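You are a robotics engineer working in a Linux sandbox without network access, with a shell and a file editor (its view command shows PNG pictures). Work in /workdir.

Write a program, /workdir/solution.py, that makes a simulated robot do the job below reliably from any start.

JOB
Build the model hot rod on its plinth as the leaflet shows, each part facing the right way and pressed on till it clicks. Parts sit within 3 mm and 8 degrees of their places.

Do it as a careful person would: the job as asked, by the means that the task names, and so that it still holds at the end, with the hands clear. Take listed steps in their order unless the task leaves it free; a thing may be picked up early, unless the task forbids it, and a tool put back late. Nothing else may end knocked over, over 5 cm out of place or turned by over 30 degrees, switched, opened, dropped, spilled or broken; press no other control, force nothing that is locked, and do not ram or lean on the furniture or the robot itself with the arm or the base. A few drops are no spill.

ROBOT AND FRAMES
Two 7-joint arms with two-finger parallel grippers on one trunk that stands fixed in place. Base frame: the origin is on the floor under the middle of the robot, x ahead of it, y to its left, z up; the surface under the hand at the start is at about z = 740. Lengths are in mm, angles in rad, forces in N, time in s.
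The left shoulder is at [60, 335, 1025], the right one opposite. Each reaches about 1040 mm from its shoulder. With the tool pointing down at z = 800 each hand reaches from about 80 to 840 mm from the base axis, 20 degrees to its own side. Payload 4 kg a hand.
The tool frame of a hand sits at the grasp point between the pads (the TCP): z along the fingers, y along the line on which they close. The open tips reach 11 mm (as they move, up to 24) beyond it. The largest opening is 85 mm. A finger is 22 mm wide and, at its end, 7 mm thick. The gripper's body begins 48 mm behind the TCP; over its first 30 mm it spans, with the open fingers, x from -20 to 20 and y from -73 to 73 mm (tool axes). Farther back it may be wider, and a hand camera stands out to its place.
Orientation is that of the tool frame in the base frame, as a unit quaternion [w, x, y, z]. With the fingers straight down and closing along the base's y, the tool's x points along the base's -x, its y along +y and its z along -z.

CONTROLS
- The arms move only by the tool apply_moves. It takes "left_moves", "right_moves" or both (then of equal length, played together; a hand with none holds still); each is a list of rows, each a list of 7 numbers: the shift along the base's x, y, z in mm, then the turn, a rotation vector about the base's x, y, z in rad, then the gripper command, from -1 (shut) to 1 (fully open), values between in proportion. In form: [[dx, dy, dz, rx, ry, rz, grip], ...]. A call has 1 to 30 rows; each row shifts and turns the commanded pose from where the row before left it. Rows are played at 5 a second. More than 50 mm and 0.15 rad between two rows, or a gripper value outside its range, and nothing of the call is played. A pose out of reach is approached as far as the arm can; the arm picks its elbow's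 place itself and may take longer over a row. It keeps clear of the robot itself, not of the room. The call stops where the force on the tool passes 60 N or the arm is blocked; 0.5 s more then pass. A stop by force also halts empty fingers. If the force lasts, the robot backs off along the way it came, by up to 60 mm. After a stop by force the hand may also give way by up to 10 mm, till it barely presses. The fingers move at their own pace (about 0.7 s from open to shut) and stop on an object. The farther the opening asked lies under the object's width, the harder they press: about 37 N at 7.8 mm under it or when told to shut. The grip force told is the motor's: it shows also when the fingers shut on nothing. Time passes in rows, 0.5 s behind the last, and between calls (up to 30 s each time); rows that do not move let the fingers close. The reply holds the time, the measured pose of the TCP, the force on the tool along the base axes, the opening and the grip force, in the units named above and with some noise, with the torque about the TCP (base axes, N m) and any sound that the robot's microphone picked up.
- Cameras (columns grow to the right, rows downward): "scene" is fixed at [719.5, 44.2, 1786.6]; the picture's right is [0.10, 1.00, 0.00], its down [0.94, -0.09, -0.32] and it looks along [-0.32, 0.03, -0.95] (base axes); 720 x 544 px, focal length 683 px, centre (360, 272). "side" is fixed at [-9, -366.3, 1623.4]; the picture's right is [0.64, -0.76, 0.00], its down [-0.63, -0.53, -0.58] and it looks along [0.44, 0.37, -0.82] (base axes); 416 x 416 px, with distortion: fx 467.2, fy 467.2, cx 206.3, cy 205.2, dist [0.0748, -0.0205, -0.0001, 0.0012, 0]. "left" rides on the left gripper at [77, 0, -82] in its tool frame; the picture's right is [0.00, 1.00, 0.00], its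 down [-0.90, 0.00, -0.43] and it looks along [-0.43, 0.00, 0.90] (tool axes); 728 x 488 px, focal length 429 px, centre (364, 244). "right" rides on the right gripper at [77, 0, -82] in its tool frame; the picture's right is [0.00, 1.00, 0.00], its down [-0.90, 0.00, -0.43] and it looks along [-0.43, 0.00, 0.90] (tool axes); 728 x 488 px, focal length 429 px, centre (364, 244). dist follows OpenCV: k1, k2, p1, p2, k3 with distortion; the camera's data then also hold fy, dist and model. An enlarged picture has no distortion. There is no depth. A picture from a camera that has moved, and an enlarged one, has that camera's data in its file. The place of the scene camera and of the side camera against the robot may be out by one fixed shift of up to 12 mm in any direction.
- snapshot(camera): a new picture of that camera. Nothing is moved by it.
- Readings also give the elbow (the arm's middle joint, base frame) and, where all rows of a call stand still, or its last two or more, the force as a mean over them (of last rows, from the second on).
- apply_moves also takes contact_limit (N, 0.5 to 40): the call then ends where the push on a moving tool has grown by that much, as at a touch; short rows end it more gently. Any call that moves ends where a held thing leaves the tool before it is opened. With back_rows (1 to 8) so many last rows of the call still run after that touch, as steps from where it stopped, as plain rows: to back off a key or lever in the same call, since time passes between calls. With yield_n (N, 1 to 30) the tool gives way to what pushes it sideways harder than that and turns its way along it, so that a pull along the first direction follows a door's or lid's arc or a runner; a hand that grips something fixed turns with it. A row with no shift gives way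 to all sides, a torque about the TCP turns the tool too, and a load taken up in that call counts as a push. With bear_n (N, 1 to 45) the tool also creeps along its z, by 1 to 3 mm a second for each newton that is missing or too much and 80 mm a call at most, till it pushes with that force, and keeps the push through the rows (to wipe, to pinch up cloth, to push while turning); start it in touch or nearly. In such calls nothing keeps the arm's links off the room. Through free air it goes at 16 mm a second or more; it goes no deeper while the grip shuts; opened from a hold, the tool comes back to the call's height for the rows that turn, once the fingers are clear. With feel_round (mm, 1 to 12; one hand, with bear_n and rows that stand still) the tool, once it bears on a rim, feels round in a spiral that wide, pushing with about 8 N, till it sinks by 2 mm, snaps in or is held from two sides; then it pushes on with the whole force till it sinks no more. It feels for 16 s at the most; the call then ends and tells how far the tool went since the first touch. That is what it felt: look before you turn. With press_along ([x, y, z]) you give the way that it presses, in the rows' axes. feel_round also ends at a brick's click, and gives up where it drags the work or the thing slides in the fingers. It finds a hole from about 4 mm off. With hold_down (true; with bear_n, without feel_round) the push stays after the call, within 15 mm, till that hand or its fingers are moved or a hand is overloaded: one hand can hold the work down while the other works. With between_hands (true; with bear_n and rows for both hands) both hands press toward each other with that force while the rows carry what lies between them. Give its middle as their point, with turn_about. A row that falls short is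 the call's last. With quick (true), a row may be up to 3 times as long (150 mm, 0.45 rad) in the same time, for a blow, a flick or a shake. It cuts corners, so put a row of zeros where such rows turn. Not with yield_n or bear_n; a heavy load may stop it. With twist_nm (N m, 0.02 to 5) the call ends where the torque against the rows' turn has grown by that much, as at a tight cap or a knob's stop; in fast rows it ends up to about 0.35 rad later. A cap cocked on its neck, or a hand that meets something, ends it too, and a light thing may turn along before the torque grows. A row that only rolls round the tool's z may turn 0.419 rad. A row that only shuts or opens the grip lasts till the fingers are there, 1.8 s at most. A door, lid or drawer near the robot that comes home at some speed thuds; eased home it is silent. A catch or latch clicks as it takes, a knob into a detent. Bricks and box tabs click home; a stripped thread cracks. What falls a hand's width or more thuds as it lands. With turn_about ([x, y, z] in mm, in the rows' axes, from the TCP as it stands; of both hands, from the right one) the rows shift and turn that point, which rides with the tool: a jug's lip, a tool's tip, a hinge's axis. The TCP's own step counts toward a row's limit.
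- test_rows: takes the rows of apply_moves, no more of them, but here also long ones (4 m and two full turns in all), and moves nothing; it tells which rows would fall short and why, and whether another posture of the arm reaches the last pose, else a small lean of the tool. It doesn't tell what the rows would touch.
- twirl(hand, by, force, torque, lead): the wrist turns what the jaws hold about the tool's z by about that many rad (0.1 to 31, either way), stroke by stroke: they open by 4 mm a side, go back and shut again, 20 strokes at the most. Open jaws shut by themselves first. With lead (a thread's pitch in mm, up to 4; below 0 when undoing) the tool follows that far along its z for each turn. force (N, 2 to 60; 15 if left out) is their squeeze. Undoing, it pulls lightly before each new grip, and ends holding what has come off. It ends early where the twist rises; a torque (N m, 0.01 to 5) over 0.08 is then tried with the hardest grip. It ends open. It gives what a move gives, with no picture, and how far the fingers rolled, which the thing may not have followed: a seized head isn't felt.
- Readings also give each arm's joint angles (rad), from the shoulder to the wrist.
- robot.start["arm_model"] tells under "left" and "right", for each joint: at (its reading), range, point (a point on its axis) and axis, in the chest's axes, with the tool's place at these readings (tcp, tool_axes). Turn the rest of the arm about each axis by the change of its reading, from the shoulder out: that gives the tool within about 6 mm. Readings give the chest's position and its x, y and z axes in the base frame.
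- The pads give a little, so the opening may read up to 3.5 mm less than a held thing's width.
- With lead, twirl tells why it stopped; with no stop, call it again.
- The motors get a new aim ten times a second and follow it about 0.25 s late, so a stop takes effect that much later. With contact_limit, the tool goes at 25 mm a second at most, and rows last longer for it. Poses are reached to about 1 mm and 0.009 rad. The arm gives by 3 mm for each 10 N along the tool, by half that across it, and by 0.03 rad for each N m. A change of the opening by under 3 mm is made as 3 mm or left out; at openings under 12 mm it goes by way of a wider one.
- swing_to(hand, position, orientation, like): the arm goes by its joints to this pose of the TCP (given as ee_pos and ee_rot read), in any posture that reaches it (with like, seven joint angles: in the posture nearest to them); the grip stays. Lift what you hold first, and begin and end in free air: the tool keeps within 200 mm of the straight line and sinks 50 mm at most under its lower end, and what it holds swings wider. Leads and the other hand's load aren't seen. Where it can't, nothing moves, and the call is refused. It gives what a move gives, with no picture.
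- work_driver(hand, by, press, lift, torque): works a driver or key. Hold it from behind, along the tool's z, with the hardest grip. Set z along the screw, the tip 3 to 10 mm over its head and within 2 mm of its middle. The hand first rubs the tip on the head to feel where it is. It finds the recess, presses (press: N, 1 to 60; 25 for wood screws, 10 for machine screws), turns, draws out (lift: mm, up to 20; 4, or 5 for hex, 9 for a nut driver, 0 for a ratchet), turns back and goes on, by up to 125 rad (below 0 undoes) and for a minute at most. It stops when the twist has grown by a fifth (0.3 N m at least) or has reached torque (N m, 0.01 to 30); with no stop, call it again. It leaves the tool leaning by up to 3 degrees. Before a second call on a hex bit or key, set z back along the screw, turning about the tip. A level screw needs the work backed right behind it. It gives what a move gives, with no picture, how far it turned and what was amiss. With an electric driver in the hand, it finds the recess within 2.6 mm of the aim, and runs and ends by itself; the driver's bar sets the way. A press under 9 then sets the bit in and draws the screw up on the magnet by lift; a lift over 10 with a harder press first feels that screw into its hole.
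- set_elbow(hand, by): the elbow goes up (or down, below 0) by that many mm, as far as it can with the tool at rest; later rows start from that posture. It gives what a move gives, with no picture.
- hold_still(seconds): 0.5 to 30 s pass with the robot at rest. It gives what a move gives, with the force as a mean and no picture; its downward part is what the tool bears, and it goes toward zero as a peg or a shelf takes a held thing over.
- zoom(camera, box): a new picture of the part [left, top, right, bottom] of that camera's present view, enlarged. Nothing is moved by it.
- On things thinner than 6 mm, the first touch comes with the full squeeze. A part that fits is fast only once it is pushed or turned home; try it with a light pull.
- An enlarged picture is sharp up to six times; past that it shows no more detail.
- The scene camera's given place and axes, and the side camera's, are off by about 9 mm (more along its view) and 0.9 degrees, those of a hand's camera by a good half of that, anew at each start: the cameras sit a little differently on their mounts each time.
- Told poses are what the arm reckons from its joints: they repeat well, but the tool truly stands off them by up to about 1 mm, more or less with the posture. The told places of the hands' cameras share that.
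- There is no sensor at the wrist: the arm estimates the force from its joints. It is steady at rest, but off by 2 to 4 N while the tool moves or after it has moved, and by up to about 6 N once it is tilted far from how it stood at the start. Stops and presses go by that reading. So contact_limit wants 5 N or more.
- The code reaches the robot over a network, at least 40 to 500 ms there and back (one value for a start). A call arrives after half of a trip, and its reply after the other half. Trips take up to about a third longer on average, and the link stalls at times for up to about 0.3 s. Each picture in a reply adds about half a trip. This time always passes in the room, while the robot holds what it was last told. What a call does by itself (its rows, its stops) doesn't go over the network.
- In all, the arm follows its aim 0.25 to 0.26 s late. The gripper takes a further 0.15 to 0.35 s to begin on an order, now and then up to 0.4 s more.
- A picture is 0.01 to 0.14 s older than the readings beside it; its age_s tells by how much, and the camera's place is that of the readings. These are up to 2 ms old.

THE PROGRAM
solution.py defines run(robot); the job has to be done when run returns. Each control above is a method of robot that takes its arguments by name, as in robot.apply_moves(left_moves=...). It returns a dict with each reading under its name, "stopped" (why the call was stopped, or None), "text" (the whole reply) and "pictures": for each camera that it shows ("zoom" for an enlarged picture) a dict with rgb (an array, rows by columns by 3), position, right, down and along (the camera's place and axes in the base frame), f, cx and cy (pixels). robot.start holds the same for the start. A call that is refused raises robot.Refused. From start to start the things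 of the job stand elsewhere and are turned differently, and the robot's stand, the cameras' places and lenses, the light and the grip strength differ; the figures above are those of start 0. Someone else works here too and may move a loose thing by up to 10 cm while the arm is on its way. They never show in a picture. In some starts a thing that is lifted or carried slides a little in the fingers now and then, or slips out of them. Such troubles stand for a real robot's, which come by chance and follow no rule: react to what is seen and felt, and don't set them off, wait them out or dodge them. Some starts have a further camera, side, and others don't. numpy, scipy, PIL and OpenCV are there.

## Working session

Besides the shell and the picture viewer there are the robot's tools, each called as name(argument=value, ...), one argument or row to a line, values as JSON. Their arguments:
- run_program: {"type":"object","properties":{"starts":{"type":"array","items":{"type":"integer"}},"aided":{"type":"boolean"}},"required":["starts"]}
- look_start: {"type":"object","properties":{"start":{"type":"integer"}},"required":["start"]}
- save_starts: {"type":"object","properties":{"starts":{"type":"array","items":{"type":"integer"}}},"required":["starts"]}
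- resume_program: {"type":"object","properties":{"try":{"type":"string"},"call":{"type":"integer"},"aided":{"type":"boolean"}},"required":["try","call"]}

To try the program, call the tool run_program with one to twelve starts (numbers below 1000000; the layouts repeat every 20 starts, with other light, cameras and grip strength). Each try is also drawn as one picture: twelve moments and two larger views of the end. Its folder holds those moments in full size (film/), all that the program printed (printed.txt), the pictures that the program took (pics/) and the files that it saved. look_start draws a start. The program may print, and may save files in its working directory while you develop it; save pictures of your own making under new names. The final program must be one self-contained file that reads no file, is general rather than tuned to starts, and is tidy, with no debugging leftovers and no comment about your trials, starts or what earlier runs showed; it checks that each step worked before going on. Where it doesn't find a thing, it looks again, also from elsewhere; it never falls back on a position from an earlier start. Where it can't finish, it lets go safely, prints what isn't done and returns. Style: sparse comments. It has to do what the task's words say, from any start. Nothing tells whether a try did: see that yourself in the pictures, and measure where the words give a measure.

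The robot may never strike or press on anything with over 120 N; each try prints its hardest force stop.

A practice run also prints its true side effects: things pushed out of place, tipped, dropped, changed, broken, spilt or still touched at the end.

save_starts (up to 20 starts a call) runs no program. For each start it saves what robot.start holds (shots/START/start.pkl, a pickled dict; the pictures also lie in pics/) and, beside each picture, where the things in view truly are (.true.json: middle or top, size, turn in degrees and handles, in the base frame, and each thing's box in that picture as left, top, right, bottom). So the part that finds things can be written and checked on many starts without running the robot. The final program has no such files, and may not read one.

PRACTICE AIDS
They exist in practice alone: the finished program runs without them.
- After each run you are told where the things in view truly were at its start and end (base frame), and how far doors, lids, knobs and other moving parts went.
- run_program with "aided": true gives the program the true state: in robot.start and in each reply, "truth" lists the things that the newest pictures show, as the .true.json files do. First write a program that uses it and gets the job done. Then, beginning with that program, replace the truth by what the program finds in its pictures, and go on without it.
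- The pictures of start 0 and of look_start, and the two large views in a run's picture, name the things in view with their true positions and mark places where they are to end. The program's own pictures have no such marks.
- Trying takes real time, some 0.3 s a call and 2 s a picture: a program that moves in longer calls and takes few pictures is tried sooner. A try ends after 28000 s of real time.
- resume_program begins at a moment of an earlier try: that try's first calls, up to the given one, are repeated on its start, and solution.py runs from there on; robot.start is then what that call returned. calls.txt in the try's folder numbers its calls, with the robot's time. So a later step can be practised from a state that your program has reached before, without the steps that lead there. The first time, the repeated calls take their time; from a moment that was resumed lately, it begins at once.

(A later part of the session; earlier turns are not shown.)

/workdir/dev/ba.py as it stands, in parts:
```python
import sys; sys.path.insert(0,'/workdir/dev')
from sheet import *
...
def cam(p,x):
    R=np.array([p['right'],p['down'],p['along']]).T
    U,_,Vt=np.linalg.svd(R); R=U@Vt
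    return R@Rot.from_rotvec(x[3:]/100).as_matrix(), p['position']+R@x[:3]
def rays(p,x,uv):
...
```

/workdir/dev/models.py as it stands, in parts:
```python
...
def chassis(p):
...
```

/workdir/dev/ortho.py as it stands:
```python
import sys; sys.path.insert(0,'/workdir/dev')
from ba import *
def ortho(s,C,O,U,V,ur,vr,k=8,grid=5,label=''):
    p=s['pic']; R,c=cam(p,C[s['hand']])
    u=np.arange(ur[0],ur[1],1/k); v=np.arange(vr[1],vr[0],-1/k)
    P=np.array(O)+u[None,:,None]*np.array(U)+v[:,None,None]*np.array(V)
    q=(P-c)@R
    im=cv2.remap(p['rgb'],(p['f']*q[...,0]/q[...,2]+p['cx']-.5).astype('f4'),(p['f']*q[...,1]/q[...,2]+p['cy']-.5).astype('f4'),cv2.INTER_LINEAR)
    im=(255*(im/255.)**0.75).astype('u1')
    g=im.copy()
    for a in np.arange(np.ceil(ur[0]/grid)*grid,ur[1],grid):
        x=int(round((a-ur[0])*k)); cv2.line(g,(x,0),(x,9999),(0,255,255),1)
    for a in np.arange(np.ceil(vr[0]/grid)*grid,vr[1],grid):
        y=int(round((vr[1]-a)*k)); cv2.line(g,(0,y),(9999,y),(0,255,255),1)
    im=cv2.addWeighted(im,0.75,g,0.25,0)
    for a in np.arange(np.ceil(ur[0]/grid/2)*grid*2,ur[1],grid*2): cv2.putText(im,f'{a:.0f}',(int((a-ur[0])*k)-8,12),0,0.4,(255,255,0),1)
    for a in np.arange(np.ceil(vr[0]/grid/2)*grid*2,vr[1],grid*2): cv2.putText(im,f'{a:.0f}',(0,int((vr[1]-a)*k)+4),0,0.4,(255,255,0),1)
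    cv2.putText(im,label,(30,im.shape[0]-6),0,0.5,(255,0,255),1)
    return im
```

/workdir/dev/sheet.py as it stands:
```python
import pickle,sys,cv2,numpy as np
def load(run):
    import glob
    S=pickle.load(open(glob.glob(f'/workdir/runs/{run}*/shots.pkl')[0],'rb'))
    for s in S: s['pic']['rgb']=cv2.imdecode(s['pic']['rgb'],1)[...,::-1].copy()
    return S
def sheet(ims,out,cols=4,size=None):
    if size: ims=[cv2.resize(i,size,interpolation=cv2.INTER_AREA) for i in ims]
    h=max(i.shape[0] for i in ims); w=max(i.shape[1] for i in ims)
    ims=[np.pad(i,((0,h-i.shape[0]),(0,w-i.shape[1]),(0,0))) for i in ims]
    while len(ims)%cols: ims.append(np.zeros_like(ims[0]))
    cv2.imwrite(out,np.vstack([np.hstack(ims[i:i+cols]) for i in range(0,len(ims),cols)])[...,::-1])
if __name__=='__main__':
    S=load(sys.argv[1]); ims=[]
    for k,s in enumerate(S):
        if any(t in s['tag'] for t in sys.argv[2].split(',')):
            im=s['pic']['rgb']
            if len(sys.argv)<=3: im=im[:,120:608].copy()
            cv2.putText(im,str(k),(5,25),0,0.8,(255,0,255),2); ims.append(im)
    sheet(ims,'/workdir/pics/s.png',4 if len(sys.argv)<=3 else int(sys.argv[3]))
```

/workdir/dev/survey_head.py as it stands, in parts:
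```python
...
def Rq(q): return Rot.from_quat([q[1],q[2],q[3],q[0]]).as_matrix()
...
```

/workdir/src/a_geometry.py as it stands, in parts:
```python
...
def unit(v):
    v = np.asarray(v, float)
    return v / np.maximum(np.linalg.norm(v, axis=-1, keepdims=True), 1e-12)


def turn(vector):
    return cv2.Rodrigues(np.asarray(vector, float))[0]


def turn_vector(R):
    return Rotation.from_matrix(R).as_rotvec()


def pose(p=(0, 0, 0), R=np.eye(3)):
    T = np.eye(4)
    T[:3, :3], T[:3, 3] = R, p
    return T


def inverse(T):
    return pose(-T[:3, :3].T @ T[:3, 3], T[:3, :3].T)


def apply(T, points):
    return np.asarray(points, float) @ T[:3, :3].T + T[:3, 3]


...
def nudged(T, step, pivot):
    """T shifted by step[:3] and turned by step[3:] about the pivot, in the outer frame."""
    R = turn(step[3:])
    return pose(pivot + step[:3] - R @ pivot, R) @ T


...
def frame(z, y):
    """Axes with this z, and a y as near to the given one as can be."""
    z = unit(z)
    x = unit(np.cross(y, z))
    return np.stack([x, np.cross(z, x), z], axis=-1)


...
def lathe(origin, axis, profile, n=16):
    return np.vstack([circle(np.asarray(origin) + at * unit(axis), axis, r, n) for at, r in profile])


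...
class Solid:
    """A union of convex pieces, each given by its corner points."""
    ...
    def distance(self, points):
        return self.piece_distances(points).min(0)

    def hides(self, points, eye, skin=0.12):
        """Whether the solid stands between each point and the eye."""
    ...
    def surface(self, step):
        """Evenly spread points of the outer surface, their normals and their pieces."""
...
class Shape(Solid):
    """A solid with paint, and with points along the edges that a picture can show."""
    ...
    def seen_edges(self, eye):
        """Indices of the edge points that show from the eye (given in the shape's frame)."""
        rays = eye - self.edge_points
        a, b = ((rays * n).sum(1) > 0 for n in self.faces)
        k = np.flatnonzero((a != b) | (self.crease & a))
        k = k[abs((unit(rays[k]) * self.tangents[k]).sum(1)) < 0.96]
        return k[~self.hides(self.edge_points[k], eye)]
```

```bash
cd /workdir; cat > src/c_vision.py <<'EOF'


# ---------------------------------------------------------------- pictures

def sample(image, uv):
    """The image at pixel positions of shape (rows, columns, 2); zero outside it."""
    return cv2.remap(image, np.ascontiguousarray(uv, np.float32), None, cv2.INTER_LINEAR)


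def saturate(contrast):
    return contrast / (contrast + 0.035)


class View:
    """A picture, the pose of its camera, and the solids that stand in the way in it."""

    def __init__(self, picture, correction=np.eye(4)):
        U, _, Vt = np.linalg.svd(np.array([picture[k] for k in ('right', 'down', 'along')], float).T)
        self.told = pose(picture['position'], U @ Vt)
        self.T = self.told @ correction
        self.rgb, self.f = np.ascontiguousarray(picture['rgb']), picture['f']
        self.middle = np.array([picture['cx'], picture['cy']]) - 0.5
        self.size = np.array(self.rgb.shape[1::-1])
        self.blockers = []
        self.levels = {}

    @property
    def eye(self):
        return self.T[:3, 3]

    def project(self, points):
        q = (points - self.eye) @ self.T[:3, :3]
        depth = np.maximum(q[..., 2], 1.0)
        return q[..., :2] * (self.f / depth)[..., None] + self.middle, depth

    def rays(self, uv):
        xy = (np.asarray(uv, float) - self.middle) / self.f
        return unit(np.concatenate([xy, np.ones_like(xy[..., :1])], -1) @ self.T[:3, :3].T)

    def on_level(self, uv, z):
        rays = self.rays(uv)
        return self.eye + rays * ((z - self.eye[2]) / np.minimum(rays[..., 2:], -1e-3))

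    def shows(self, points, border=3):
        uv, _ = self.project(points)
        seen = ((uv > border) & (uv < self.size - 1 - border)).all(1)
        for solid, T in self.blockers:
            k, back = np.flatnonzero(seen), inverse(T)
            if len(k):
                seen[k] = ~solid.hides(apply(back, points[k]), apply(back, self.eye))
        return seen

    def edge_field(self, level):
        """Squared relative contrast at double its direction's angle, at 1 / 2**level of the size."""
        if level not in self.levels:
            image = self.rgb.astype(np.float32)
            for _ in range(level):
                image = cv2.pyrDown(image)
            image = cv2.GaussianBlur(image, (0, 0), 0.5 if level else 0.8)
            gx, gy = (cv2.Scharr(image, -1, *d, scale=1 / 32) for d in ((1, 0), (0, 1)))
            light = cv2.GaussianBlur(image.mean(2), (0, 0), 2.0) + 0.15 * image.mean() + 4
            field = np.dstack([(gx * gx - gy * gy).sum(2), 2 * (gx * gy).sum(2)])
            self.levels[level] = field / (light * light)[..., None]
        return self.levels[level]

    def edge_lines(self, points, tangents):
        """Pixel, image normal, and the world direction (in px per mm) that moves the edge along it."""
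        uv, depth = self.project(points)
        along = unit(self.project(points + 0.1 * tangents)[0] - uv)
        normal = np.stack([-along[..., 1], along[..., 0]], -1)
        lean = -(normal * (uv - self.middle)).sum(-1) / self.f
        way = np.concatenate([normal, lean[..., None]], -1) @ self.T[:3, :3].T
        return uv, normal, way * (self.f / depth)[..., None]


class Matches:
    """The image edges that lie within reach (mm) of a shape's edges in one view."""

    def __init__(self, view, shape, T, reach, seen=None, every=1):
        self.seen = visible_edges(view, shape, T) if seen is None else seen
        self.index = k = self.seen[::every]
        self.points = apply(T, shape.edge_points[k])
        self.lengths = shape.lengths[k] * every
        if not len(k):
            self.ways, self.offsets, self.strengths, self.pixel = np.zeros((0, 3)), np.zeros(0), np.zeros(0), 1.0
            return
        uv, normal, way = view.edge_lines(self.points, shape.tangents[k] @ T[:3, :3].T)
        scale = np.linalg.norm(way, axis=1)
        self.ways, self.pixel = way / scale[:, None], 1 / scale.mean()
        span = max(reach / self.pixel, 2.5)
        level = int(np.clip(np.log2(span / 5), 0, 3))
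        steps = np.arange(-np.ceil(span / 2 ** level) - 1, np.ceil(span / 2 ** level) + 2)
        field = sample(view.edge_field(level), uv[:, None] / 2 ** level + steps[:, None] * normal[:, None])
        nx, ny = normal[:, :1], normal[:, 1:]
        contrast = np.sqrt(np.maximum(field[..., 0] * (nx * nx - ny * ny) + field[..., 1] * 2 * nx * ny, 0))
        before, here, after = contrast[:, :-2], contrast[:, 1:-1], contrast[:, 2:]
        at = (steps[1:-1] + 0.5 * (after - before) / np.maximum(2 * here - before - after, 1e-6)) * 2 ** level
        strength = np.where((here >= before) & (here > after), saturate(here), 0)
        best = np.arange(len(k)), (strength * np.exp(-2 * np.minimum((at / span) ** 2, 9))).argmax(1)
        self.strengths = strength[best]
        self.offsets = np.where(self.strengths > 0, at[best], 0) / scale

    def weights(self, width):
        width = max(width, 0.7 * self.pixel)
        return self.lengths * self.strengths ** 2 / (1 + (self.offsets / width) ** 2) ** 2

    def jacobian(self, pivot):
        return np.hstack([self.ways, np.cross(self.points - pivot, self.ways)])

    def support(self):
        """How well each edge point is borne out by the picture, from 0 to 1."""
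        return self.strengths * np.exp(-0.5 * (self.offsets / np.hypot(0.3, 0.6 * self.pixel)) ** 2)


def visible_edges(view, shape, T):
    k = shape.seen_edges(apply(inverse(T), view.eye))
    return k[view.shows(apply(T, shape.edge_points[k]))]


def fit(views, shape, T, reaches=(3, 3, 2, 1.2, 0.7, 0.7), stiffness=None, home=None, every=1):
    """Moves the shape onto the pictures' edges; stiffness (6x6) holds it to the pose home."""
    home = T if home is None else home
    seen, seen_at = [None] * len(views), T
    for reach in reaches:
        pivot = apply(T, shape.centre)
        if gap(T, seen_at)[1] > 0.04:
            seen, seen_at = [None] * len(views), T
        H, g = np.diag([0.3] * 3 + [30.0] * 3), np.zeros(6)
        for i, view in enumerate(views):
            m = Matches(view, shape, T, reach, seen[i], every)
            seen[i], J, w = m.seen, m.jacobian(pivot), m.weights(0.5 * reach)
            H, g = H + (J.T * w) @ J, g + J.T @ (w * m.offsets)
        if stiffness is not None:
            away = np.r_[apply(home, shape.centre) - pivot, turn_vector(home[:3, :3] @ T[:3, :3].T)]
            H, g = H + stiffness, g + stiffness @ away
        T = nudged(T, np.linalg.solve(H, g), pivot)
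    return T


def edge_support(views, shape, T):
    """Mean support of the shape's visible edges, and how many mm of them show."""
    matches = [Matches(view, shape, T, 0.9) for view in views]
    length = sum(m.lengths.sum() for m in matches)
    return sum(m.lengths @ m.support() for m in matches) / max(length, 1.0), length
EOF
cat > dev/lib.py <<'EOF'
import sys,glob,pickle,os,time,json
sys.path.insert(0,'/workdir/dev')
from sheet import load,sheet
for _f in sorted(glob.glob('/workdir/src/*.py')): exec(compile(open(_f).read(),_f,'exec'))
np.set_printoptions(precision=2,suppress=True,linewidth=200)
def overlay(view,items,crop=None,size=None,label='',flip=False):
    im=(255*(view.rgb/255.)**0.8).astype('u1')
    pts=[]
    for shape,T in items:
        k=visible_edges(view,shape,T); P=apply(T,shape.edge_points[k]); t=shape.tangents[k]@T[:3,:3].T*shape.lengths[k,None]*0.3
        pts.append((view.project(P-t)[0],view.project(P+t)[0]))
    s=1; o=np.zeros(2)
    if crop is not None:
        uv=view.project(np.vstack([apply(T,sh.corners) for sh,T in items]))[0]; c=(uv.min(0)+uv.max(0))/2; r=(uv.max(0)-uv.min(0)).max()/2*crop
        s=size/2/r; o=c-r
        im=cv2.warpAffine(im,np.array([[s,0,-o[0]*s],[0,s,-o[1]*s]]),(size,size),flags=cv2.INTER_LINEAR)
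    for A,B in pts:
        for a,b in zip((A-o)*s*16,(B-o)*s*16): cv2.line(im,tuple(a.astype(int).tolist()),tuple(b.astype(int).tolist()),(0,255,60),1,cv2.LINE_AA,4)
    if flip: im=im[::-1,::-1].copy()
    cv2.putText(im,label,(4,16),0,0.5,(255,0,255),1,cv2.LINE_AA)
    return im
def yawpose(p,deg): return pose(p,turn(Z*np.radians(deg)))
EOF
cat > dev/pfit.py <<'EOF'
from lib import *
exec(open('/workdir/dev/models.py').read())
def nodes(fn,p):
    P,O=fn(p); return np.vstack([q for _,q in P]+list(O))
def pfit(fn,p,groups,reaches,fixed=(),sig_view=(0.4,0.002),prior=1.0,step=1.0,p0=None):
    """groups: list of dict(T, views=[[View..] per arm pose]); each arm pose gets a small free offset"""
    fn(p); keys=[k for k in p if k not in fixed]; p0=p0 or dict(p)
    for reach in reaches:
        sh=Shape(*fn(p),step=step); N0=nodes(fn,p)
        dN=np.array([(nodes(fn,{**p,k:p[k]+0.01})-N0)/0.01 for k in keys]).reshape(len(keys),-1,3)
        a,b,t=sh.anchors; dP=dN[:,a]*(1-t[:,None])+dN[:,b]*t[:,None]
        n=len(keys)+sum(6+6*len(g['views']) for g in groups); H=np.eye(n)*1e-3; G=np.zeros(n); at=len(keys)
        H[np.arange(at),np.arange(at)]+=prior; G[:at]+=prior*np.array([p0[k]-p[k] for k in keys])
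        sup=[]
        for g in groups:
            ga=at; at+=6; T=g['T']; piv=apply(T,sh.centre); g.setdefault('off',np.zeros((len(g['views']),6)))
            for j,vs in enumerate(g['views']):
                idx=np.r_[np.arange(len(keys)),ga+np.arange(6),at+np.arange(6)]
                for v in vs:
                    m=Matches(v,sh,nudged(T,g['off'][j],piv),reach); J6=m.jacobian(piv)
                    J=np.c_[np.einsum('knj,nj->nk',dP[:,m.index],m.ways@T[:3,:3]),J6,J6]; w=m.weights(.5*reach)*min(1,(0.2/m.pixel)**2)
                    H[np.ix_(idx,idx)]+=(J.T*w)@J; G[idx]+=J.T@(w*m.offsets); sup.append(m.support().mean() if len(m.index) else 0)
                s=np.repeat((0.5/np.array(sig_view))**2,3); H[idx[-6:],idx[-6:]]+=s; G[idx[-6:]]-=s*g['off'][j]; at+=6
        d=np.linalg.solve(H,G); at=len(keys)
        for k,x in zip(keys,d): p[k]+=x
        for g in groups:
            g['T']=nudged(g['T'],d[at:at+6],apply(g['T'],sh.centre)); at+=6
            g['off']+=d[at:at+6*len(g['views'])].reshape(-1,6); at+=6*len(g['views'])
    sd=np.sqrt(np.diag(np.linalg.inv(H)))[:len(keys)]
    print(fn.__name__,'sup %.2f'%np.mean(sup),' '.join(f'{k}={p[k]:.2f}'+('?' if s>0.5 else '') for k,s in zip(keys,sd)))
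    return Shape(*fn(p),step=step)
def corr(x): return pose(x[:3],turn(x[3:]/100))
EOF
python3 - <<'EOF'
import sys; sys.path.insert(0,'/workdir/dev')
from pfit import *
S=load('005'); C=pickle.load(open('dev/cal005.pkl','rb'))
V=[View(s['pic'],corr(C[s['hand']])) for s in S[:64]]
p={}; t0=time.time(); sh=Shape(*chassis(p)); print(time.time()-t0,len(sh.edge_points),len(sh.all_planes))
T=yawpose([520.5,70,740],-90)
g=dict(T=T,views=[V[k:k+4] for k in range(0,64,4)])
pfit(chassis,p,[g],[3,3,2,2],fixed=list(p),sig_view=(1,.003))
sh=pfit(chassis,p,[g],[2,2,1.5,1,1,.7,.5,.5,.5],fixed=['px','zd'],sig_view=(1,.003))
print(g['T'],g['off']*[1,1,1,1000,1000,1000],time.time()-t0)
pickle.dump((p,g['T'],g['off']),open('dev/chassis.pkl','wb'))
sheet([overlay(V[k],[(sh,nudged(g['T'],g['off'][k//4],apply(g['T'],sh.centre)))],flip=True) for k in (19,17,31,29)],'pics/s.png',2)
EOF
```

```text
0.29526352882385254 7167 396Traceback (most recent call last):
  File "<stdin>", line 8, in <module>
  File "/workdir/dev/pfit.py", line 10, in pfit
    dN=np.array([(nodes(fn,{**p,k:p[k]+0.01})-N0)/0.01 for k in keys]).reshape(len(keys),-1,3)
ValueError: cannot reshape array of size 0 into shape (0,newaxis,3)
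```

View /workdir/pics/s.png

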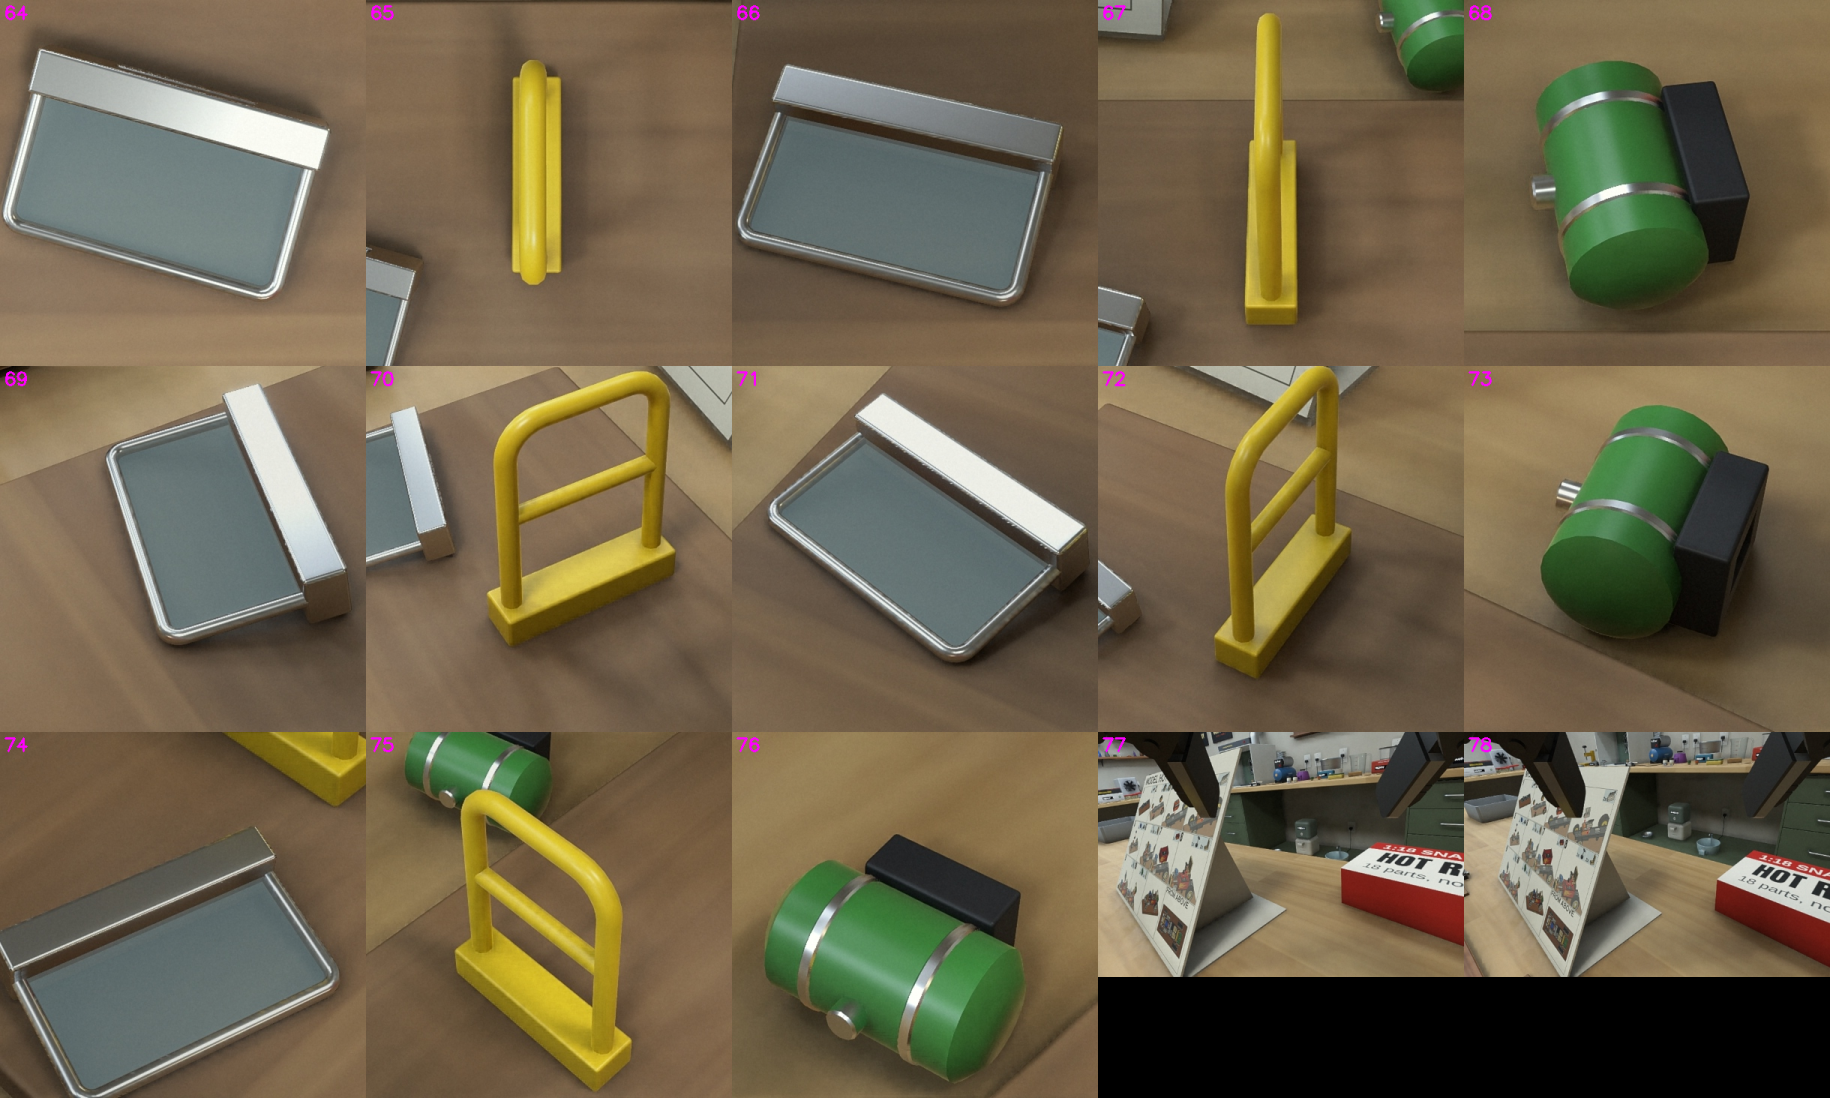

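```bash
cd /workdir; sed -i 's/reshape(len(keys),-1,3)/reshape(len(keys),len(N0),3)/' dev/pfit.py; rm pics/s.png; python3 - <<'EOF'
import sys; sys.path.insert(0,'/workdir/dev')
from pfit import *
S=load('005'); C=pickle.load(open('dev/cal005.pkl','rb'))
V=[View(s['pic'],corr(C[s['hand']])) for s in S[:64]]
p={}; t0=time.time(); sh=Shape(*chassis(p)); print(time.time()-t0,len(sh.edge_points),len(sh.all_planes))
T=yawpose([520.5,70,740],-90)
g=dict(T=T,views=[V[k:k+4] for k in range(0,64,4)])
pfit(chassis,p,[g],[3,3,2,2],fixed=list(p),sig_view=(1,.003))
sh=pfit(chassis,p,[g],[2,2,1.5,1,1,.7,.5,.5,.5],fixed=['px','zd'],sig_view=(1,.003))
print(g['T'],g['off']*[1,1,1,1000,1000,1000],time.time()-t0)
pickle.dump((p,g['T'],g['off']),open('dev/chassis.pkl','wb'))
sheet([overlay(V[k],[(sh,nudged(g['T'],g['off'][k//4],apply(g['T'],sh.centre)))],flip=True) for k in (19,16,31,29)],'pics/s.png',2)
EOF
```

```text
0.27916932106018066 7167 396
chassis sup 0.50 
chassis sup 0.62 py=61.94 pz=15.56 dx0=-111.07 dx1=108.94 dy=17.23 rx0=-111.96 rx1=109.91 ry=22.75 rz0=41.30 rz1=48.44 ex0=-65.98 ex1=-30.24 ey=37.18 ez0=44.19 ez1=49.00 exx=-48.36 exy=31.29 exa=9.12 exb=2.43 fx=-85.99 fz=37.52 fc0=32.41 cr=6.28 fc1=33.51 sr=1.88 fe=43.49 st=1.38? sr2=1.44 rx=75.84 rz=42.82 rc0=30.20 rc1=32.90 re=48.18? far=1.80 rar=3.69 p0=-47.02 pr=5.77 p1=42.06 lax=-104.67 laa=2.53 lab=6.03 rax=-87.59 raa=2.54 rab=8.07 enx=-48.37 ena=10.09 enb=5.02 box=26.09 boa=14.11 bob=8.07 rox=73.36 roa=2.56 rob=10.05 tax=97.48 taa=4.08 tab=5.99
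[[  0.     1.     0.   520.48]
 [ -1.     0.    -0.    70.44]
 [ -0.    -0.     1.   739.67]
 [  0.     0.     0.     1.  ]] [[ 0.9   0.47 -1.52  0.53  1.49  0.34]
 [ 0.32 -0.17 -0.98  1.   -7.59 -0.51]
 [ 0.44 -0.31 -1.06  0.63 -7.23  0.93]
 [ 0.4   0.91 -1.3  -2.89 11.61 -0.9 ]
 [ 1.62 -0.07 -0.7  -0.92 -2.45 -0.07]
 [ 1.22 -1.07 -0.29 -0.7  -1.36  1.6 ]
 [ 0.85 -1.22 -0.14 -2.56  3.84  2.22]
 [ 0.57 -0.43 -0.23 -3.16 -2.2   1.28]
 [-0.43  0.41  0.52  1.56 -5.56 -1.87]
 [-0.66  0.61  0.86  0.78  3.65 -0.98]
 [-0.57  0.65  0.54  1.09  4.11 -1.04]
 [-0.7  -0.19  0.18  2.8   1.87 -1.24]
 [-0.74 -0.04  0.72  2.86 -1.24 -0.89]
 [-1.1   0.22  0.92  1.89  2.12 -0.61]
 [-1.18  0.63  1.35 -3.73  3.73  0.36]
 [-0.96 -0.4   1.13  0.82 -4.79  1.39]] 14.616752624511719
```

View /workdir/pics/s.png

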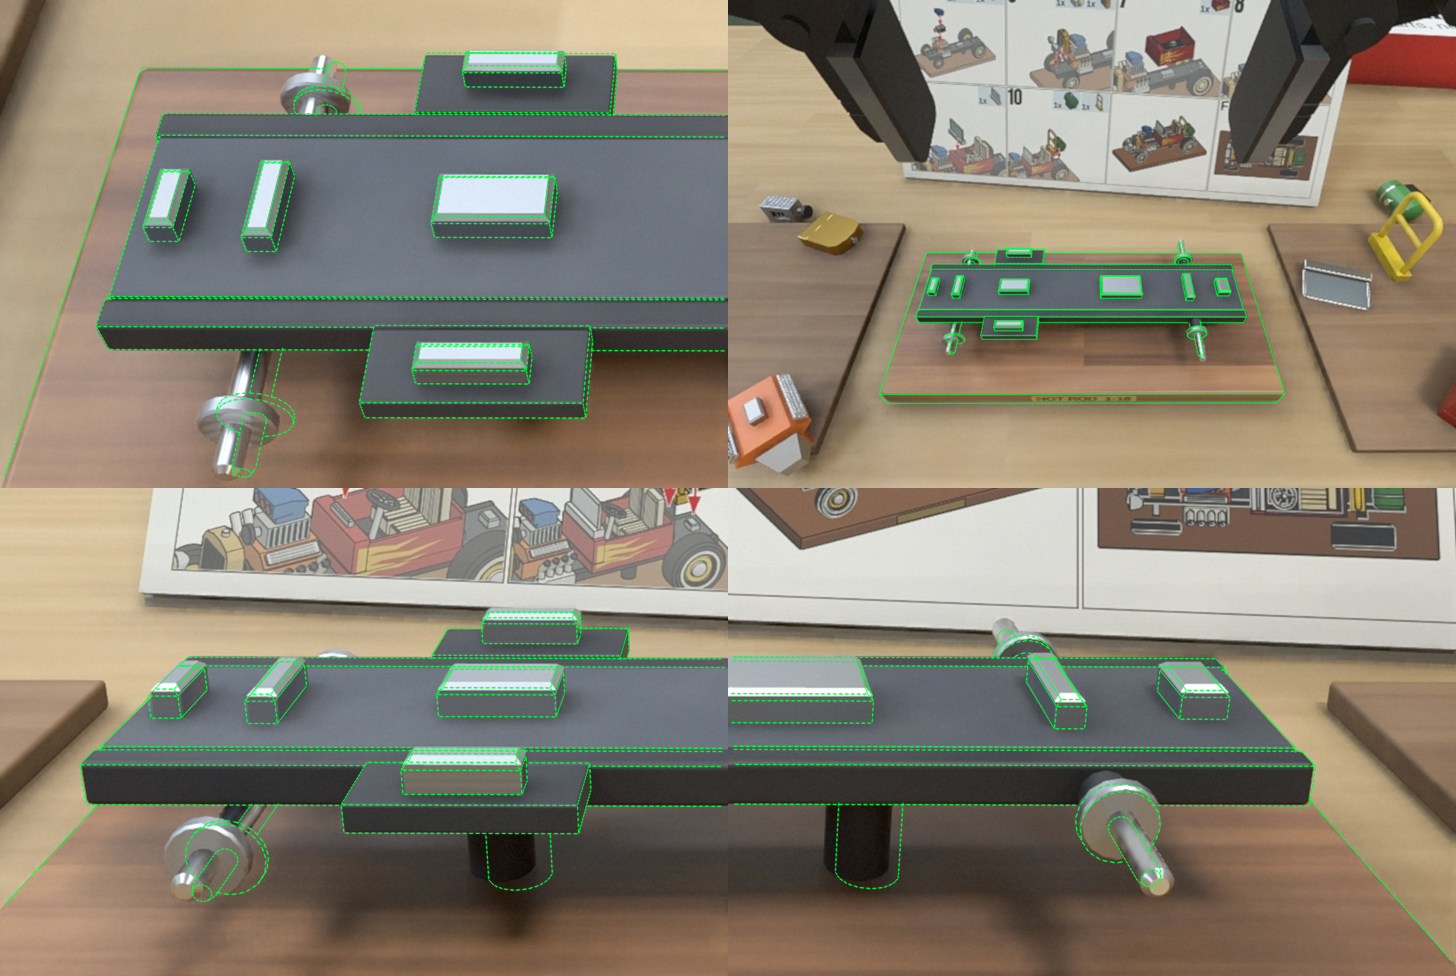

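```bash
cd /workdir; cat > src/e_arm.py <<'EOF'


# ---------------------------------------------------------------- the arms

def reading_pose(reading, hand):
    w, x, y, z = reading[hand + '_ee_rot']
    return pose(reading[hand + '_ee_pos'], Rotation.from_quat([x, y, z, w]).as_matrix())


class Arm:
    """Kinematics of one arm, for many postures at once."""

    def __init__(self, start, hand):
        model = start['arm_model'][hand]
        chest = pose(start['chest position'], np.array(start['chest axes']).T)
        self.at, self.limits = np.array(model['at']), np.array(model['range'])[:, 1]
        self.lower = np.array(model['range'])[:, 0]
        self.points = apply(chest, model['point'])
        self.axes = unit(np.array(model['axis']) @ chest[:3, :3].T)
        self.tool = chest @ pose(model['tcp'], frame(*np.array(model['tool_axes'])[[2, 1]]))
        self.skews = np.cross(np.eye(3), self.axes[:, None])

    def forward(self, q):
        """Tool poses, and a point and the direction of each joint's axis."""
        angles = (np.atleast_2d(q) - self.at)[..., None, None]
        turns = np.eye(3) + np.sin(angles) * self.skews + (1 - np.cos(angles)) * (self.skews @ self.skews)
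        n = len(angles)
        R, p = np.broadcast_to(np.eye(3), (n, 3, 3)), np.zeros((n, 3))
        points, axes = np.empty((n, 7, 3)), np.empty((n, 7, 3))
        for j in range(7):
            points[:, j], axes[:, j] = R @ self.points[j] + p, R @ self.axes[j]
            R = R @ turns[:, j]
            p = points[:, j] - R @ self.points[j]
        T = np.tile(np.eye(4), (n, 1, 1))
        T[:, :3, :3], T[:, :3, 3] = R @ self.tool[:3, :3], R @ self.tool[:3, 3] + p
        return T, points, axes

    def margin(self, q):
        """How far the joint nearest to its end is from it."""
        return np.minimum(self.limits - q, q - self.lower).min(-1)

    def solve(self, goals, q, rounds=25, ease=0.0):
        """Postures near the seeds q that reach the goals, and whether they do."""
        q = np.array(q, float)
        for k in range(rounds + 1):
            T, points, axes = self.forward(q)
            twist = Rotation.from_matrix(goals[..., :3, :3] @ T[:, :3, :3].transpose(0, 2, 1)).as_rotvec()
            error = np.c_[(goals[..., :3, 3] - T[:, :3, 3]) / 300, twist]
            if k == rounds or (not ease and abs(error).max() < 1e-3):
                return q, np.linalg.norm(error, axis=1) < 6e-3
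            Jt = np.concatenate([np.cross(axes, T[:, None, :3, 3] - points) / 300, axes], 2)
            J = Jt.transpose(0, 2, 1)
            back = Jt @ np.linalg.inv(J @ Jt + 2e-3 * np.eye(6))
            drift = ease * self.easing(q) if k < rounds - 4 else np.zeros_like(q)
            step = drift + (back @ (error - (J @ drift[..., None])[..., 0])[..., None])[..., 0]
            q += step / np.maximum(1, abs(step).max(1, keepdims=True) / 0.5)
            q = np.clip(q, self.lower + 0.02, self.limits - 0.02)

    def easing(self, q):
        """The way out of the joints' ends and toward an upright elbow."""
        push = np.maximum(0.6 - (q - self.lower), 0) - np.maximum(0.6 - (self.limits - q), 0)
        push[:, 2] -= 0.15 * q[:, 2]
        return push
EOF
python3 - <<'EOF'
import sys; sys.path.insert(0,'/workdir/dev')
from lib import *
st=pickle.load(open('shots/0/start.pkl','rb'))
S=load('005')+load('004')
for h in HANDS:
    A=Arm(st,h); E=[]
    for s in S:
        if s['hand']==h:
            T=A.forward(s['state'][h+'_joint angles'])[0][0]; E.append(gap(T,reading_pose(s['state'],h)))
    print(h,np.percentile(E,[50,90,100],axis=0)*[1,1000])
    T,P,ax=A.forward(np.zeros(7)); print(T[0],P[0],ax[0])
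EOF
```

```text
left [[0.58 1.89]
 [0.78 3.52]
 [0.92 4.53]]
[[  -1.      0.     -0.     59.66]
 [  -0.     -1.     -0.    328.39]
 [  -0.     -0.      1.   2069.52]
 [   0.      0.      0.      1.  ]] [[  59.87  329.82  896.5 ]
 [  59.83  335.25 1024.9 ]
 [  59.85  341.53 1235.32]
 [  59.84  335.18 1445.66]
 [  59.81  328.82 1654.1 ]
 [  59.78  328.6  1760.02]
 [  59.74  328.45 1927.52]] [[ 0.  0. -1.]
 [-0.  1.  0.]
 [-0. -0.  1.]
 [-0.  1. -0.]
 [-0. -0.  1.]
 [-0.  1.  0.]
 [-0. -0.  1.]]
right [[0.54 1.52]
 [0.76 2.67]
 [0.95 3.43]]
[[  -1.      0.      0.     60.  ]
 [  -0.     -1.      0.   -328.92]
 [   0.      0.      1.   2069.5 ]
 [   0.      0.      0.      1.  ]] [[  60.13 -330.18  896.5 ]
 [  60.12 -335.55 1024.9 ]
 [  60.14 -341.93 1235.3 ]
 [  60.13 -335.55 1445.6 ]
 [  60.08 -329.21 1654.03]
 [  60.04 -328.96 1760.  ]
 [  60.07 -328.89 1927.5 ]] [[ 0.  0.  1.]
 [-0.  1.  0.]
 [-0.  0. -1.]
 [-0.  1.  0.]
 [-0. -0. -1.]
 [-0.  1. -0.]
 [-0. -0. -1.]]
```

```bash
cd /workdir; python3 - <<'EOF'
import sys; sys.path.insert(0,'/workdir/dev')
from ortho import *
S=load('005'); C=pickle.load(open('dev/cal005.pkl','rb'))
ims=[]
for k,ax,off,ur,vr,kk in ((88,0,0,(-75,115),(-40,190),3),(91,1,0,(-95,95),(-40,190),3),(98,1,0,(-80,80),(-35,70),3.6)):
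    s=S[k]; R=Rq(s['state']['right_ee_rot']); O=np.array(s['state']['right_ee_pos'])
    print(s['state']['right_grip_width'])
    ims.append(ortho(s,C,O,R[:,ax],-R[:,2],ur,vr,kk,10))
sheet(ims,'pics/s.png',3)
EOF
```

```text
0.0
85.2
25.2
```

View /workdir/pics/s.png

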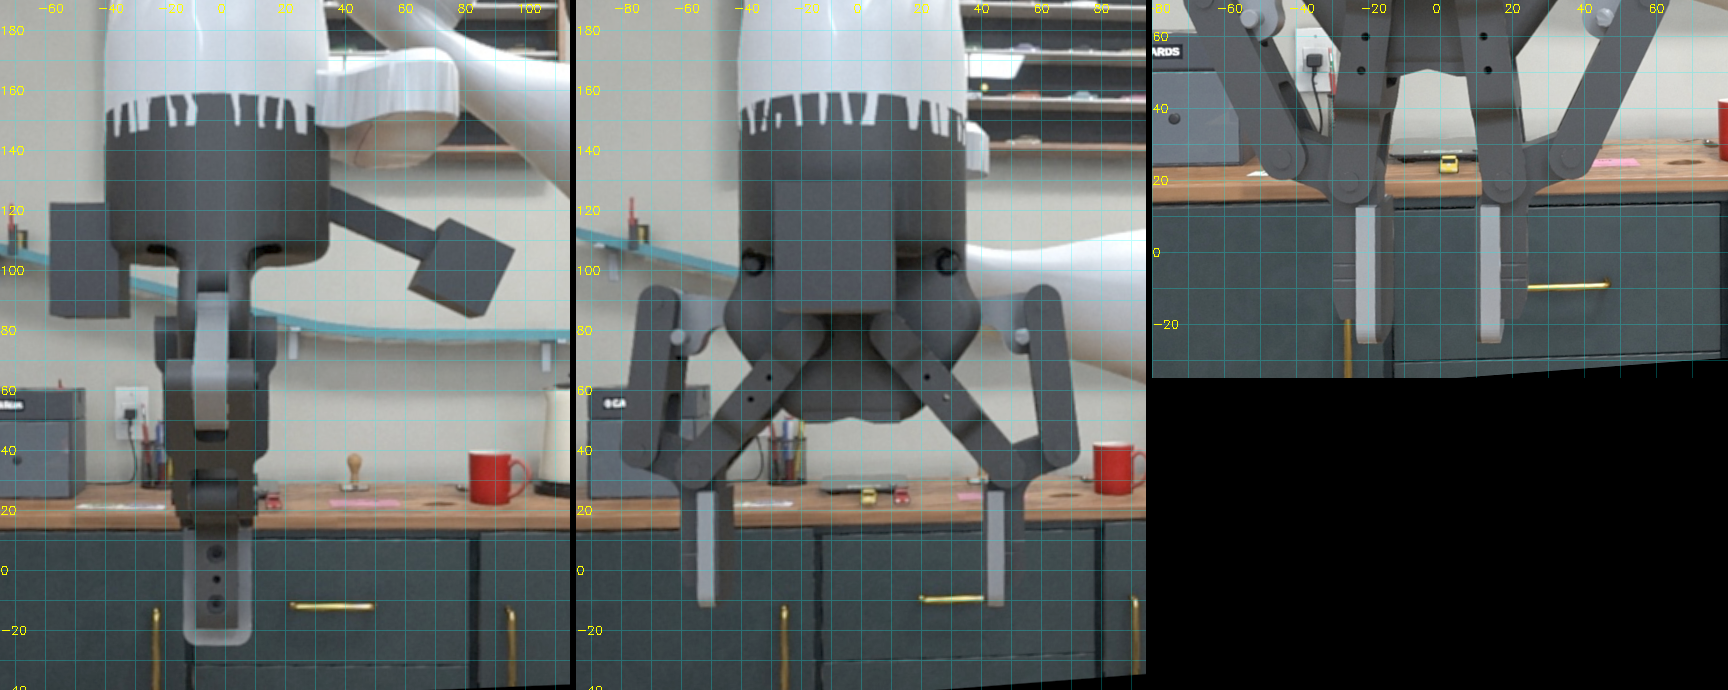

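```bash
cd /workdir; cat > src/b_gripper.py <<'EOF'


# ---------------------------------------------------------------- the gripper

DOWN = np.diag([-1.0, 1.0, -1.0])
CAMERA = pose((76.6, 0, -82.0), frame((-np.sin(0.4451), 0, np.cos(0.4451)), (-1, 0, 0)))


def tip_reach(opening):
    """How far beyond the TCP the finger tips stand at this opening."""
    return np.sqrt(57.5 ** 2 - (opening / 2 - 5.7) ** 2) - 33.0


def link(a, b, half_width, radius):
    return np.vstack([rod((-half_width, *p), (half_width, *p), radius, 8) for p in (a, b)])


@lru_cache(None)
def gripper(opening):
    """The hand as a solid in its tool frame; the two pads come first."""
    y, tip = opening / 2, tip_reach(opening)
    swing = 0.8 * (1 - opening / 85)
    knuckle, joint = (y + 7.5, tip - 44.5), (y + 25.5, tip - 51)
    crank = (30.6 + 31.7 * np.cos(swing - 0.117), -83.5 + 31.7 * np.sin(swing - 0.117))
    finger = [box(11, (y, y + 7.5), (tip - 37.5, tip)),
              box(7.5, (y + 7, y + 13), (tip - 38, tip - 5)),
              link(knuckle, joint, 13.5, 6.5),
              link(knuckle, (13.2, -77.5), 17, 6.5),
              link(joint, crank, 16, 6.5),
              link(crank, (30.6, -83.5), 7, 8)]
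    body = [np.vstack([box(15, 22, (-49, -48)), box(20, 43, (-102, -78))]),
            lathe((0, 0, 0), Z, [(-100, 39), (-180, 39), (-215, 47), (-300, 47)], 12),
            box((-57, -30), 19, (-123, -83)),
            np.vstack([box((64, 99), 18, (-118, -83)), box((35, 36), 6, (-130, -116))]),
            box((30, 77), 47, (-172, -133))]
    return Solid([piece * [1, side, 1] for piece in finger for side in (1, -1)] + body)


@lru_cache(None)
def gripper_points(opening):
    solid = gripper(opening)
    fine, coarse = solid.surface(3.0)[0], solid.surface(9.0)[0]
    return np.vstack([fine[fine[:, 2] > -60], coarse[coarse[:, 2] <= -60], solid.pieces[0], solid.pieces[1]])
EOF
cat src/*.py > solution.py; cat >> solution.py <<'EOF'
import time
def run(robot):
    np.set_printoptions(precision=3,suppress=True,linewidth=200)
    A={h:Arm(robot.start,h) for h in HANDS}; st={'r':robot.start}
    def best(h,T):
        q0=np.array(st['r'][h+'_joint angles'])
        seeds=np.vstack([q0,np.random.default_rng(0).uniform(A[h].lower,A[h].limits,(60,7))])
        q,ok=A[h].solve(T,seeds,40,0.3); q=q[ok]
        _,P,_=A[h].forward(q)
        c=np.abs(q-q0).sum(1)*0.1-np.minimum(A[h].margin(q),.5)*4-np.minimum(P[:,3,2],1300)/200
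        return q[c.argmin()]
    def swing(h,T):
        q=best(h,T); t0=time.time(); ts=st['r']['time_s']; q0=np.array(st['r'][h+'_joint angles'])
        x,y,z,w=Rotation.from_matrix(T[:3,:3]).as_quat()
        try: r=robot.swing_to(hand=h,position=T[:3,3].tolist(),orientation=[w,x,y,z],like=q.tolist())
        except robot.Refused as e: print('refused',e); return
        st['r']=r
        print(h,'dq %.2f'%abs(q-q0).max(),'sim %.1f real %.1f'%(r['time_s']-ts,time.time()-t0),np.array(r[h+'_joint angles'])-q,np.array(gap(T,reading_pose(r,h))),r['stopped'])
        return r
    def move(h,T,g=1,**kw):
        T0=reading_pose(st['r'],h); d=T[:3,3]-T0[:3,3]; w=turn_vector(T[:3,:3]@T0[:3,:3].T)
        n=int(max(1,np.ceil(np.linalg.norm(d)/20),np.ceil(np.linalg.norm(w)/0.14)))
        st['r']=r=robot.apply_moves(**{h+'_moves':[list(d/n)+list(w/n)+[g]]*n},**kw)
        print(h,'move',np.array(gap(T,reading_pose(r,h))),r['stopped'],r[h+'_ft_force'])
    r=swing('left',pose([400,300,950],DOWN)); print(r['text'])
    for k in range(4):
        p=robot.snapshot(camera='left')['pictures']['left']; r=st['r']=robot.hold_still(seconds=0.5); print(p['position'],p['along'],r['left_ee_pos'],r['left_ee_rot'])
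    print(r['text'])
    move('left',pose([450,250,900],DOWN))
    for k in range(4):
        p=robot.snapshot(camera='left')['pictures']['left']; r=st['r']=robot.hold_still(seconds=0.5); print(p['position'],p['along'],r['left_ee_pos'],r['left_ee_rot'])
    swing('left',pose([450,250,910],DOWN))
    swing('left',pose([450,250,950],turn(2.5*Z)@DOWN))
    swing('left',pose([450,250,950],turn(-2.5*Z)@DOWN))
    swing('left',pose([450,250,950],turn(-1.2*X)@DOWN))
    # approach of the two hands, 90 degrees apart, with crossed jaws
    P=np.array([430,0,920.])
    RL=turn(-np.pi/4*X)@turn(-np.pi/2*Z)@DOWN; RR=turn(np.pi/4*X)@DOWN
    swing('left',pose(P-RL[:,2]*100,RL)); swing('right',pose(P-RR[:,2]*120,RR))
    move('left',pose(P-RL[:,2]*22,RL),-0.2)
    for d in (80,60,45,35,28):
        TR=pose(P-RR[:,2]*d,RR); TL=reading_pose(st['r'],'left')
        print(d,gripper(34).distance(apply(inverse(TL)@TR,gripper_points(25))).min(),robot.test_rows(right_moves=[list(TR[:3,3]-st['r']['right_ee_pos'])+[0,0,0,-.4]])['text'])
        move('right',TR,-0.4,contact_limit=10)
    robot.snapshot(camera='left');robot.snapshot(camera='right')
    print(st['r']['text'])
EOF
```

```text
(no output)
```

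run_program(
  starts=[0],
  aided=true,
)

```text
start 0: the program ran to its end; ended at 49 s after 37 calls; force stops 0; side effects: none; picture: runs/006_start0/film.png
truly, at the start (base frame, mm): chassis plinth middle [520.0, 70.0, 767.0], turned -90.0 degrees; narrow wheel middle [339.0, 421.0, 768.0], turned -87.0 degrees; narrow wheel middle [344.0, 331.0, 768.0], turned -87.0 degrees; wide wheel middle [361.0, -154.0, 773.0], turned -96.0 degrees; wide wheel middle [352.0, -244.0, 773.0], turned -96.0 degrees; engine block middle [435.0, 259.0, 766.0], turned -139.0 degrees; ribbed blower middle [642.0, 350.0, 750.0], turned 82.0 degrees; air scoop middle [445.0, 495.0, 751.0], turned -164.0 degrees; radiator middle [604.0, 292.0, 754.0], turned -126.0 degrees; headlamp bar middle [438.0, 370.0, 754.0], turned 88.0 degrees; exhaust stack middle [522.0, 415.0, 765.0], turned 90.0 degrees; exhaust stack middle [567.0, 408.0, 755.0], turned -1.0 degrees; car body middle [438.0, -210.0, 766.0], turned 43.0 degrees; bucket seat middle [567.0, -323.0, 759.0], turned -173.0 degrees; bucket seat middle [400.0, -278.0, 755.0], turned -12.0 degrees; steering column middle [431.0, -326.0, 754.0], turned -89.0 degrees
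truly, at the end (base frame, mm): chassis plinth middle [520.0, 70.0, 767.0], turned -90.0 degrees; narrow wheel middle [339.0, 421.0, 768.0], turned -87.0 degrees; narrow wheel middle [344.0, 331.0, 768.0], turned -87.0 degrees; wide wheel middle [361.0, -154.0, 773.0], turned -96.0 degrees; wide wheel middle [352.0, -244.0, 773.0], turned -96.0 degrees; engine block middle [435.0, 259.0, 766.0], turned -139.0 degrees; ribbed blower middle [642.0, 350.0, 750.0], turned 82.0 degrees; air scoop middle [445.0, 495.0, 751.0], turned -164.0 degrees; radiator middle [604.0, 292.0, 754.0], turned -126.0 degrees; headlamp bar middle [438.0, 370.0, 754.0], turned 88.0 degrees; exhaust stack middle [522.0, 415.0, 765.0], turned 90.0 degrees; exhaust stack middle [567.0, 408.0, 755.0], turned -1.0 degrees; car body middle [438.0, -210.0, 766.0], turned 43.0 degrees; bucket seat middle [567.0, -323.0, 759.0], turned -173.0 degrees; bucket seat middle [400.0, -278.0, 755.0], turned -12.0 degrees; steering column middle [431.0, -326.0, 754.0], turned -89.0 degrees
p_width: 85.2
right_grip_force: 0.0
right_joint angles: [-0.503, 0.387, -1.243, 1.524, 0.367, 1.492, 2.396]
right_elbow: [189.9, -412.0, 1417.0]
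chest position: [0.0, -0.2, 1024.9]
chest axes: [[1.0, 0.0, 0.0], [0.0, 1.0, 0.0], [0.0, 0.0, 1.0]]
left move [0.707 0.005] None [0.0, -0.4, 0.1]
[373.3 249.7 981.8] [ 0.431  0.004 -0.902] [449.7, 249.7, 899.7] [0.001, -0.001, 1.0, 0.001]
[373.4 249.8 981.8] [ 0.432  0.004 -0.902] [449.7, 249.7, 899.7] [0.001, -0.001, 1.0, 0.001]
[373.4 249.8 981.8] [ 0.432  0.004 -0.902] [449.7, 249.7, 899.7] [0.001, -0.001, 1.0, 0.001]
[373.4 249.8 981.8] [ 0.432  0.004 -0.902] [449.7, 249.7, 899.7] [0.001, -0.001, 1.0, 0.001]
left dq 0.03 sim 1.0 real 0.3 [-0.001  0.    -0.006  0.002  0.005  0.003 -0.01 ] [0.412 0.003] None
left dq 2.72 sim 8.8 real 2.2 [ 0.001 -0.046  0.055  0.001 -0.042 -0.047  0.044] [0.374 0.004] None
left dq 0.92 sim 3.3 real 0.9 [ 0.016 -0.006  0.027 -0.002 -0.017 -0.002  0.021] [0.9   0.005] None
left dq 1.14 sim 4.0 real 1.0 [ 0.038 -0.013  0.058  0.001 -0.025  0.028  0.028] [0.51  0.004] None
left dq 0.95 sim 3.7 real 0.9 [-0.013  0.003 -0.02   0.003  0.006 -0.009 -0.008] [0.682 0.003] None
right dq 0.80 sim 3.1 real 0.8 [ 0.004  0.011 -0.01  -0.003  0.024  0.008 -0.021] [0.631 0.002] None
left move [0.649 0.008] None [1.2, -0.6, 1.6]
80 38.710854 every row is in reach
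right move [0.751 0.008] None [0.5, 0.0, 0.2]
60 20.687841 every row is in reach
right move [0.369 0.006] None [-1.1, -1.0, 0.7]
45 9.856325 every row is in reach
right move [0.298 0.007] None [-1.2, 1.0, -0.2]
35 5.503186 every row is in reach
right move [0.796 0.009] None [-0.5, 0.8, -0.2]
28 5.411583 every row is in reach
right move [0.583 0.007] None [-0.2, -0.2, 0.5]
time_s: 49.0
left_ee_pos: [429.5, 15.9, 935.9]
left_ee_rot: [0.269, 0.656, 0.652, -0.269]
left_ft_force: [1.6, -0.8, 1.7]
left_ft_torque: [-0.01, 0.11, -0.03]
left_grip_width: 34.4
left_grip_force: 0.1
left_joint angles: [-0.192, 0.548, -0.62, 1.995, -0.846, 0.585, -1.182]
left_elbow: [270.9, 378.1, 1386.0]
right_ee_pos: [430.0, -19.3, 940.1]
right_ee_rot: [-0.003, -0.001, 0.923, 0.384]
right_ft_force: [-0.2, -0.2, 0.5]
right_ft_torque: [0.11, -0.08, -0.05]
right_grip_width: 25.6
right_grip_force: 0.0
right_joint angles: [-0.546, 0.916, -1.319, 1.979, 0.401, 0.45, 2.386]
right_elbow: [337.0, -510.1, 1286.1]
right joints allow a turn about the tool's z of: [6.283, -1.396]
chest position: [0.0, -0.2, 1024.9]
chest axes: [[1.0, 0.0, 0.0], [0.0, 1.0, 0.0], [0.0, 0.0, 1.0]]
```

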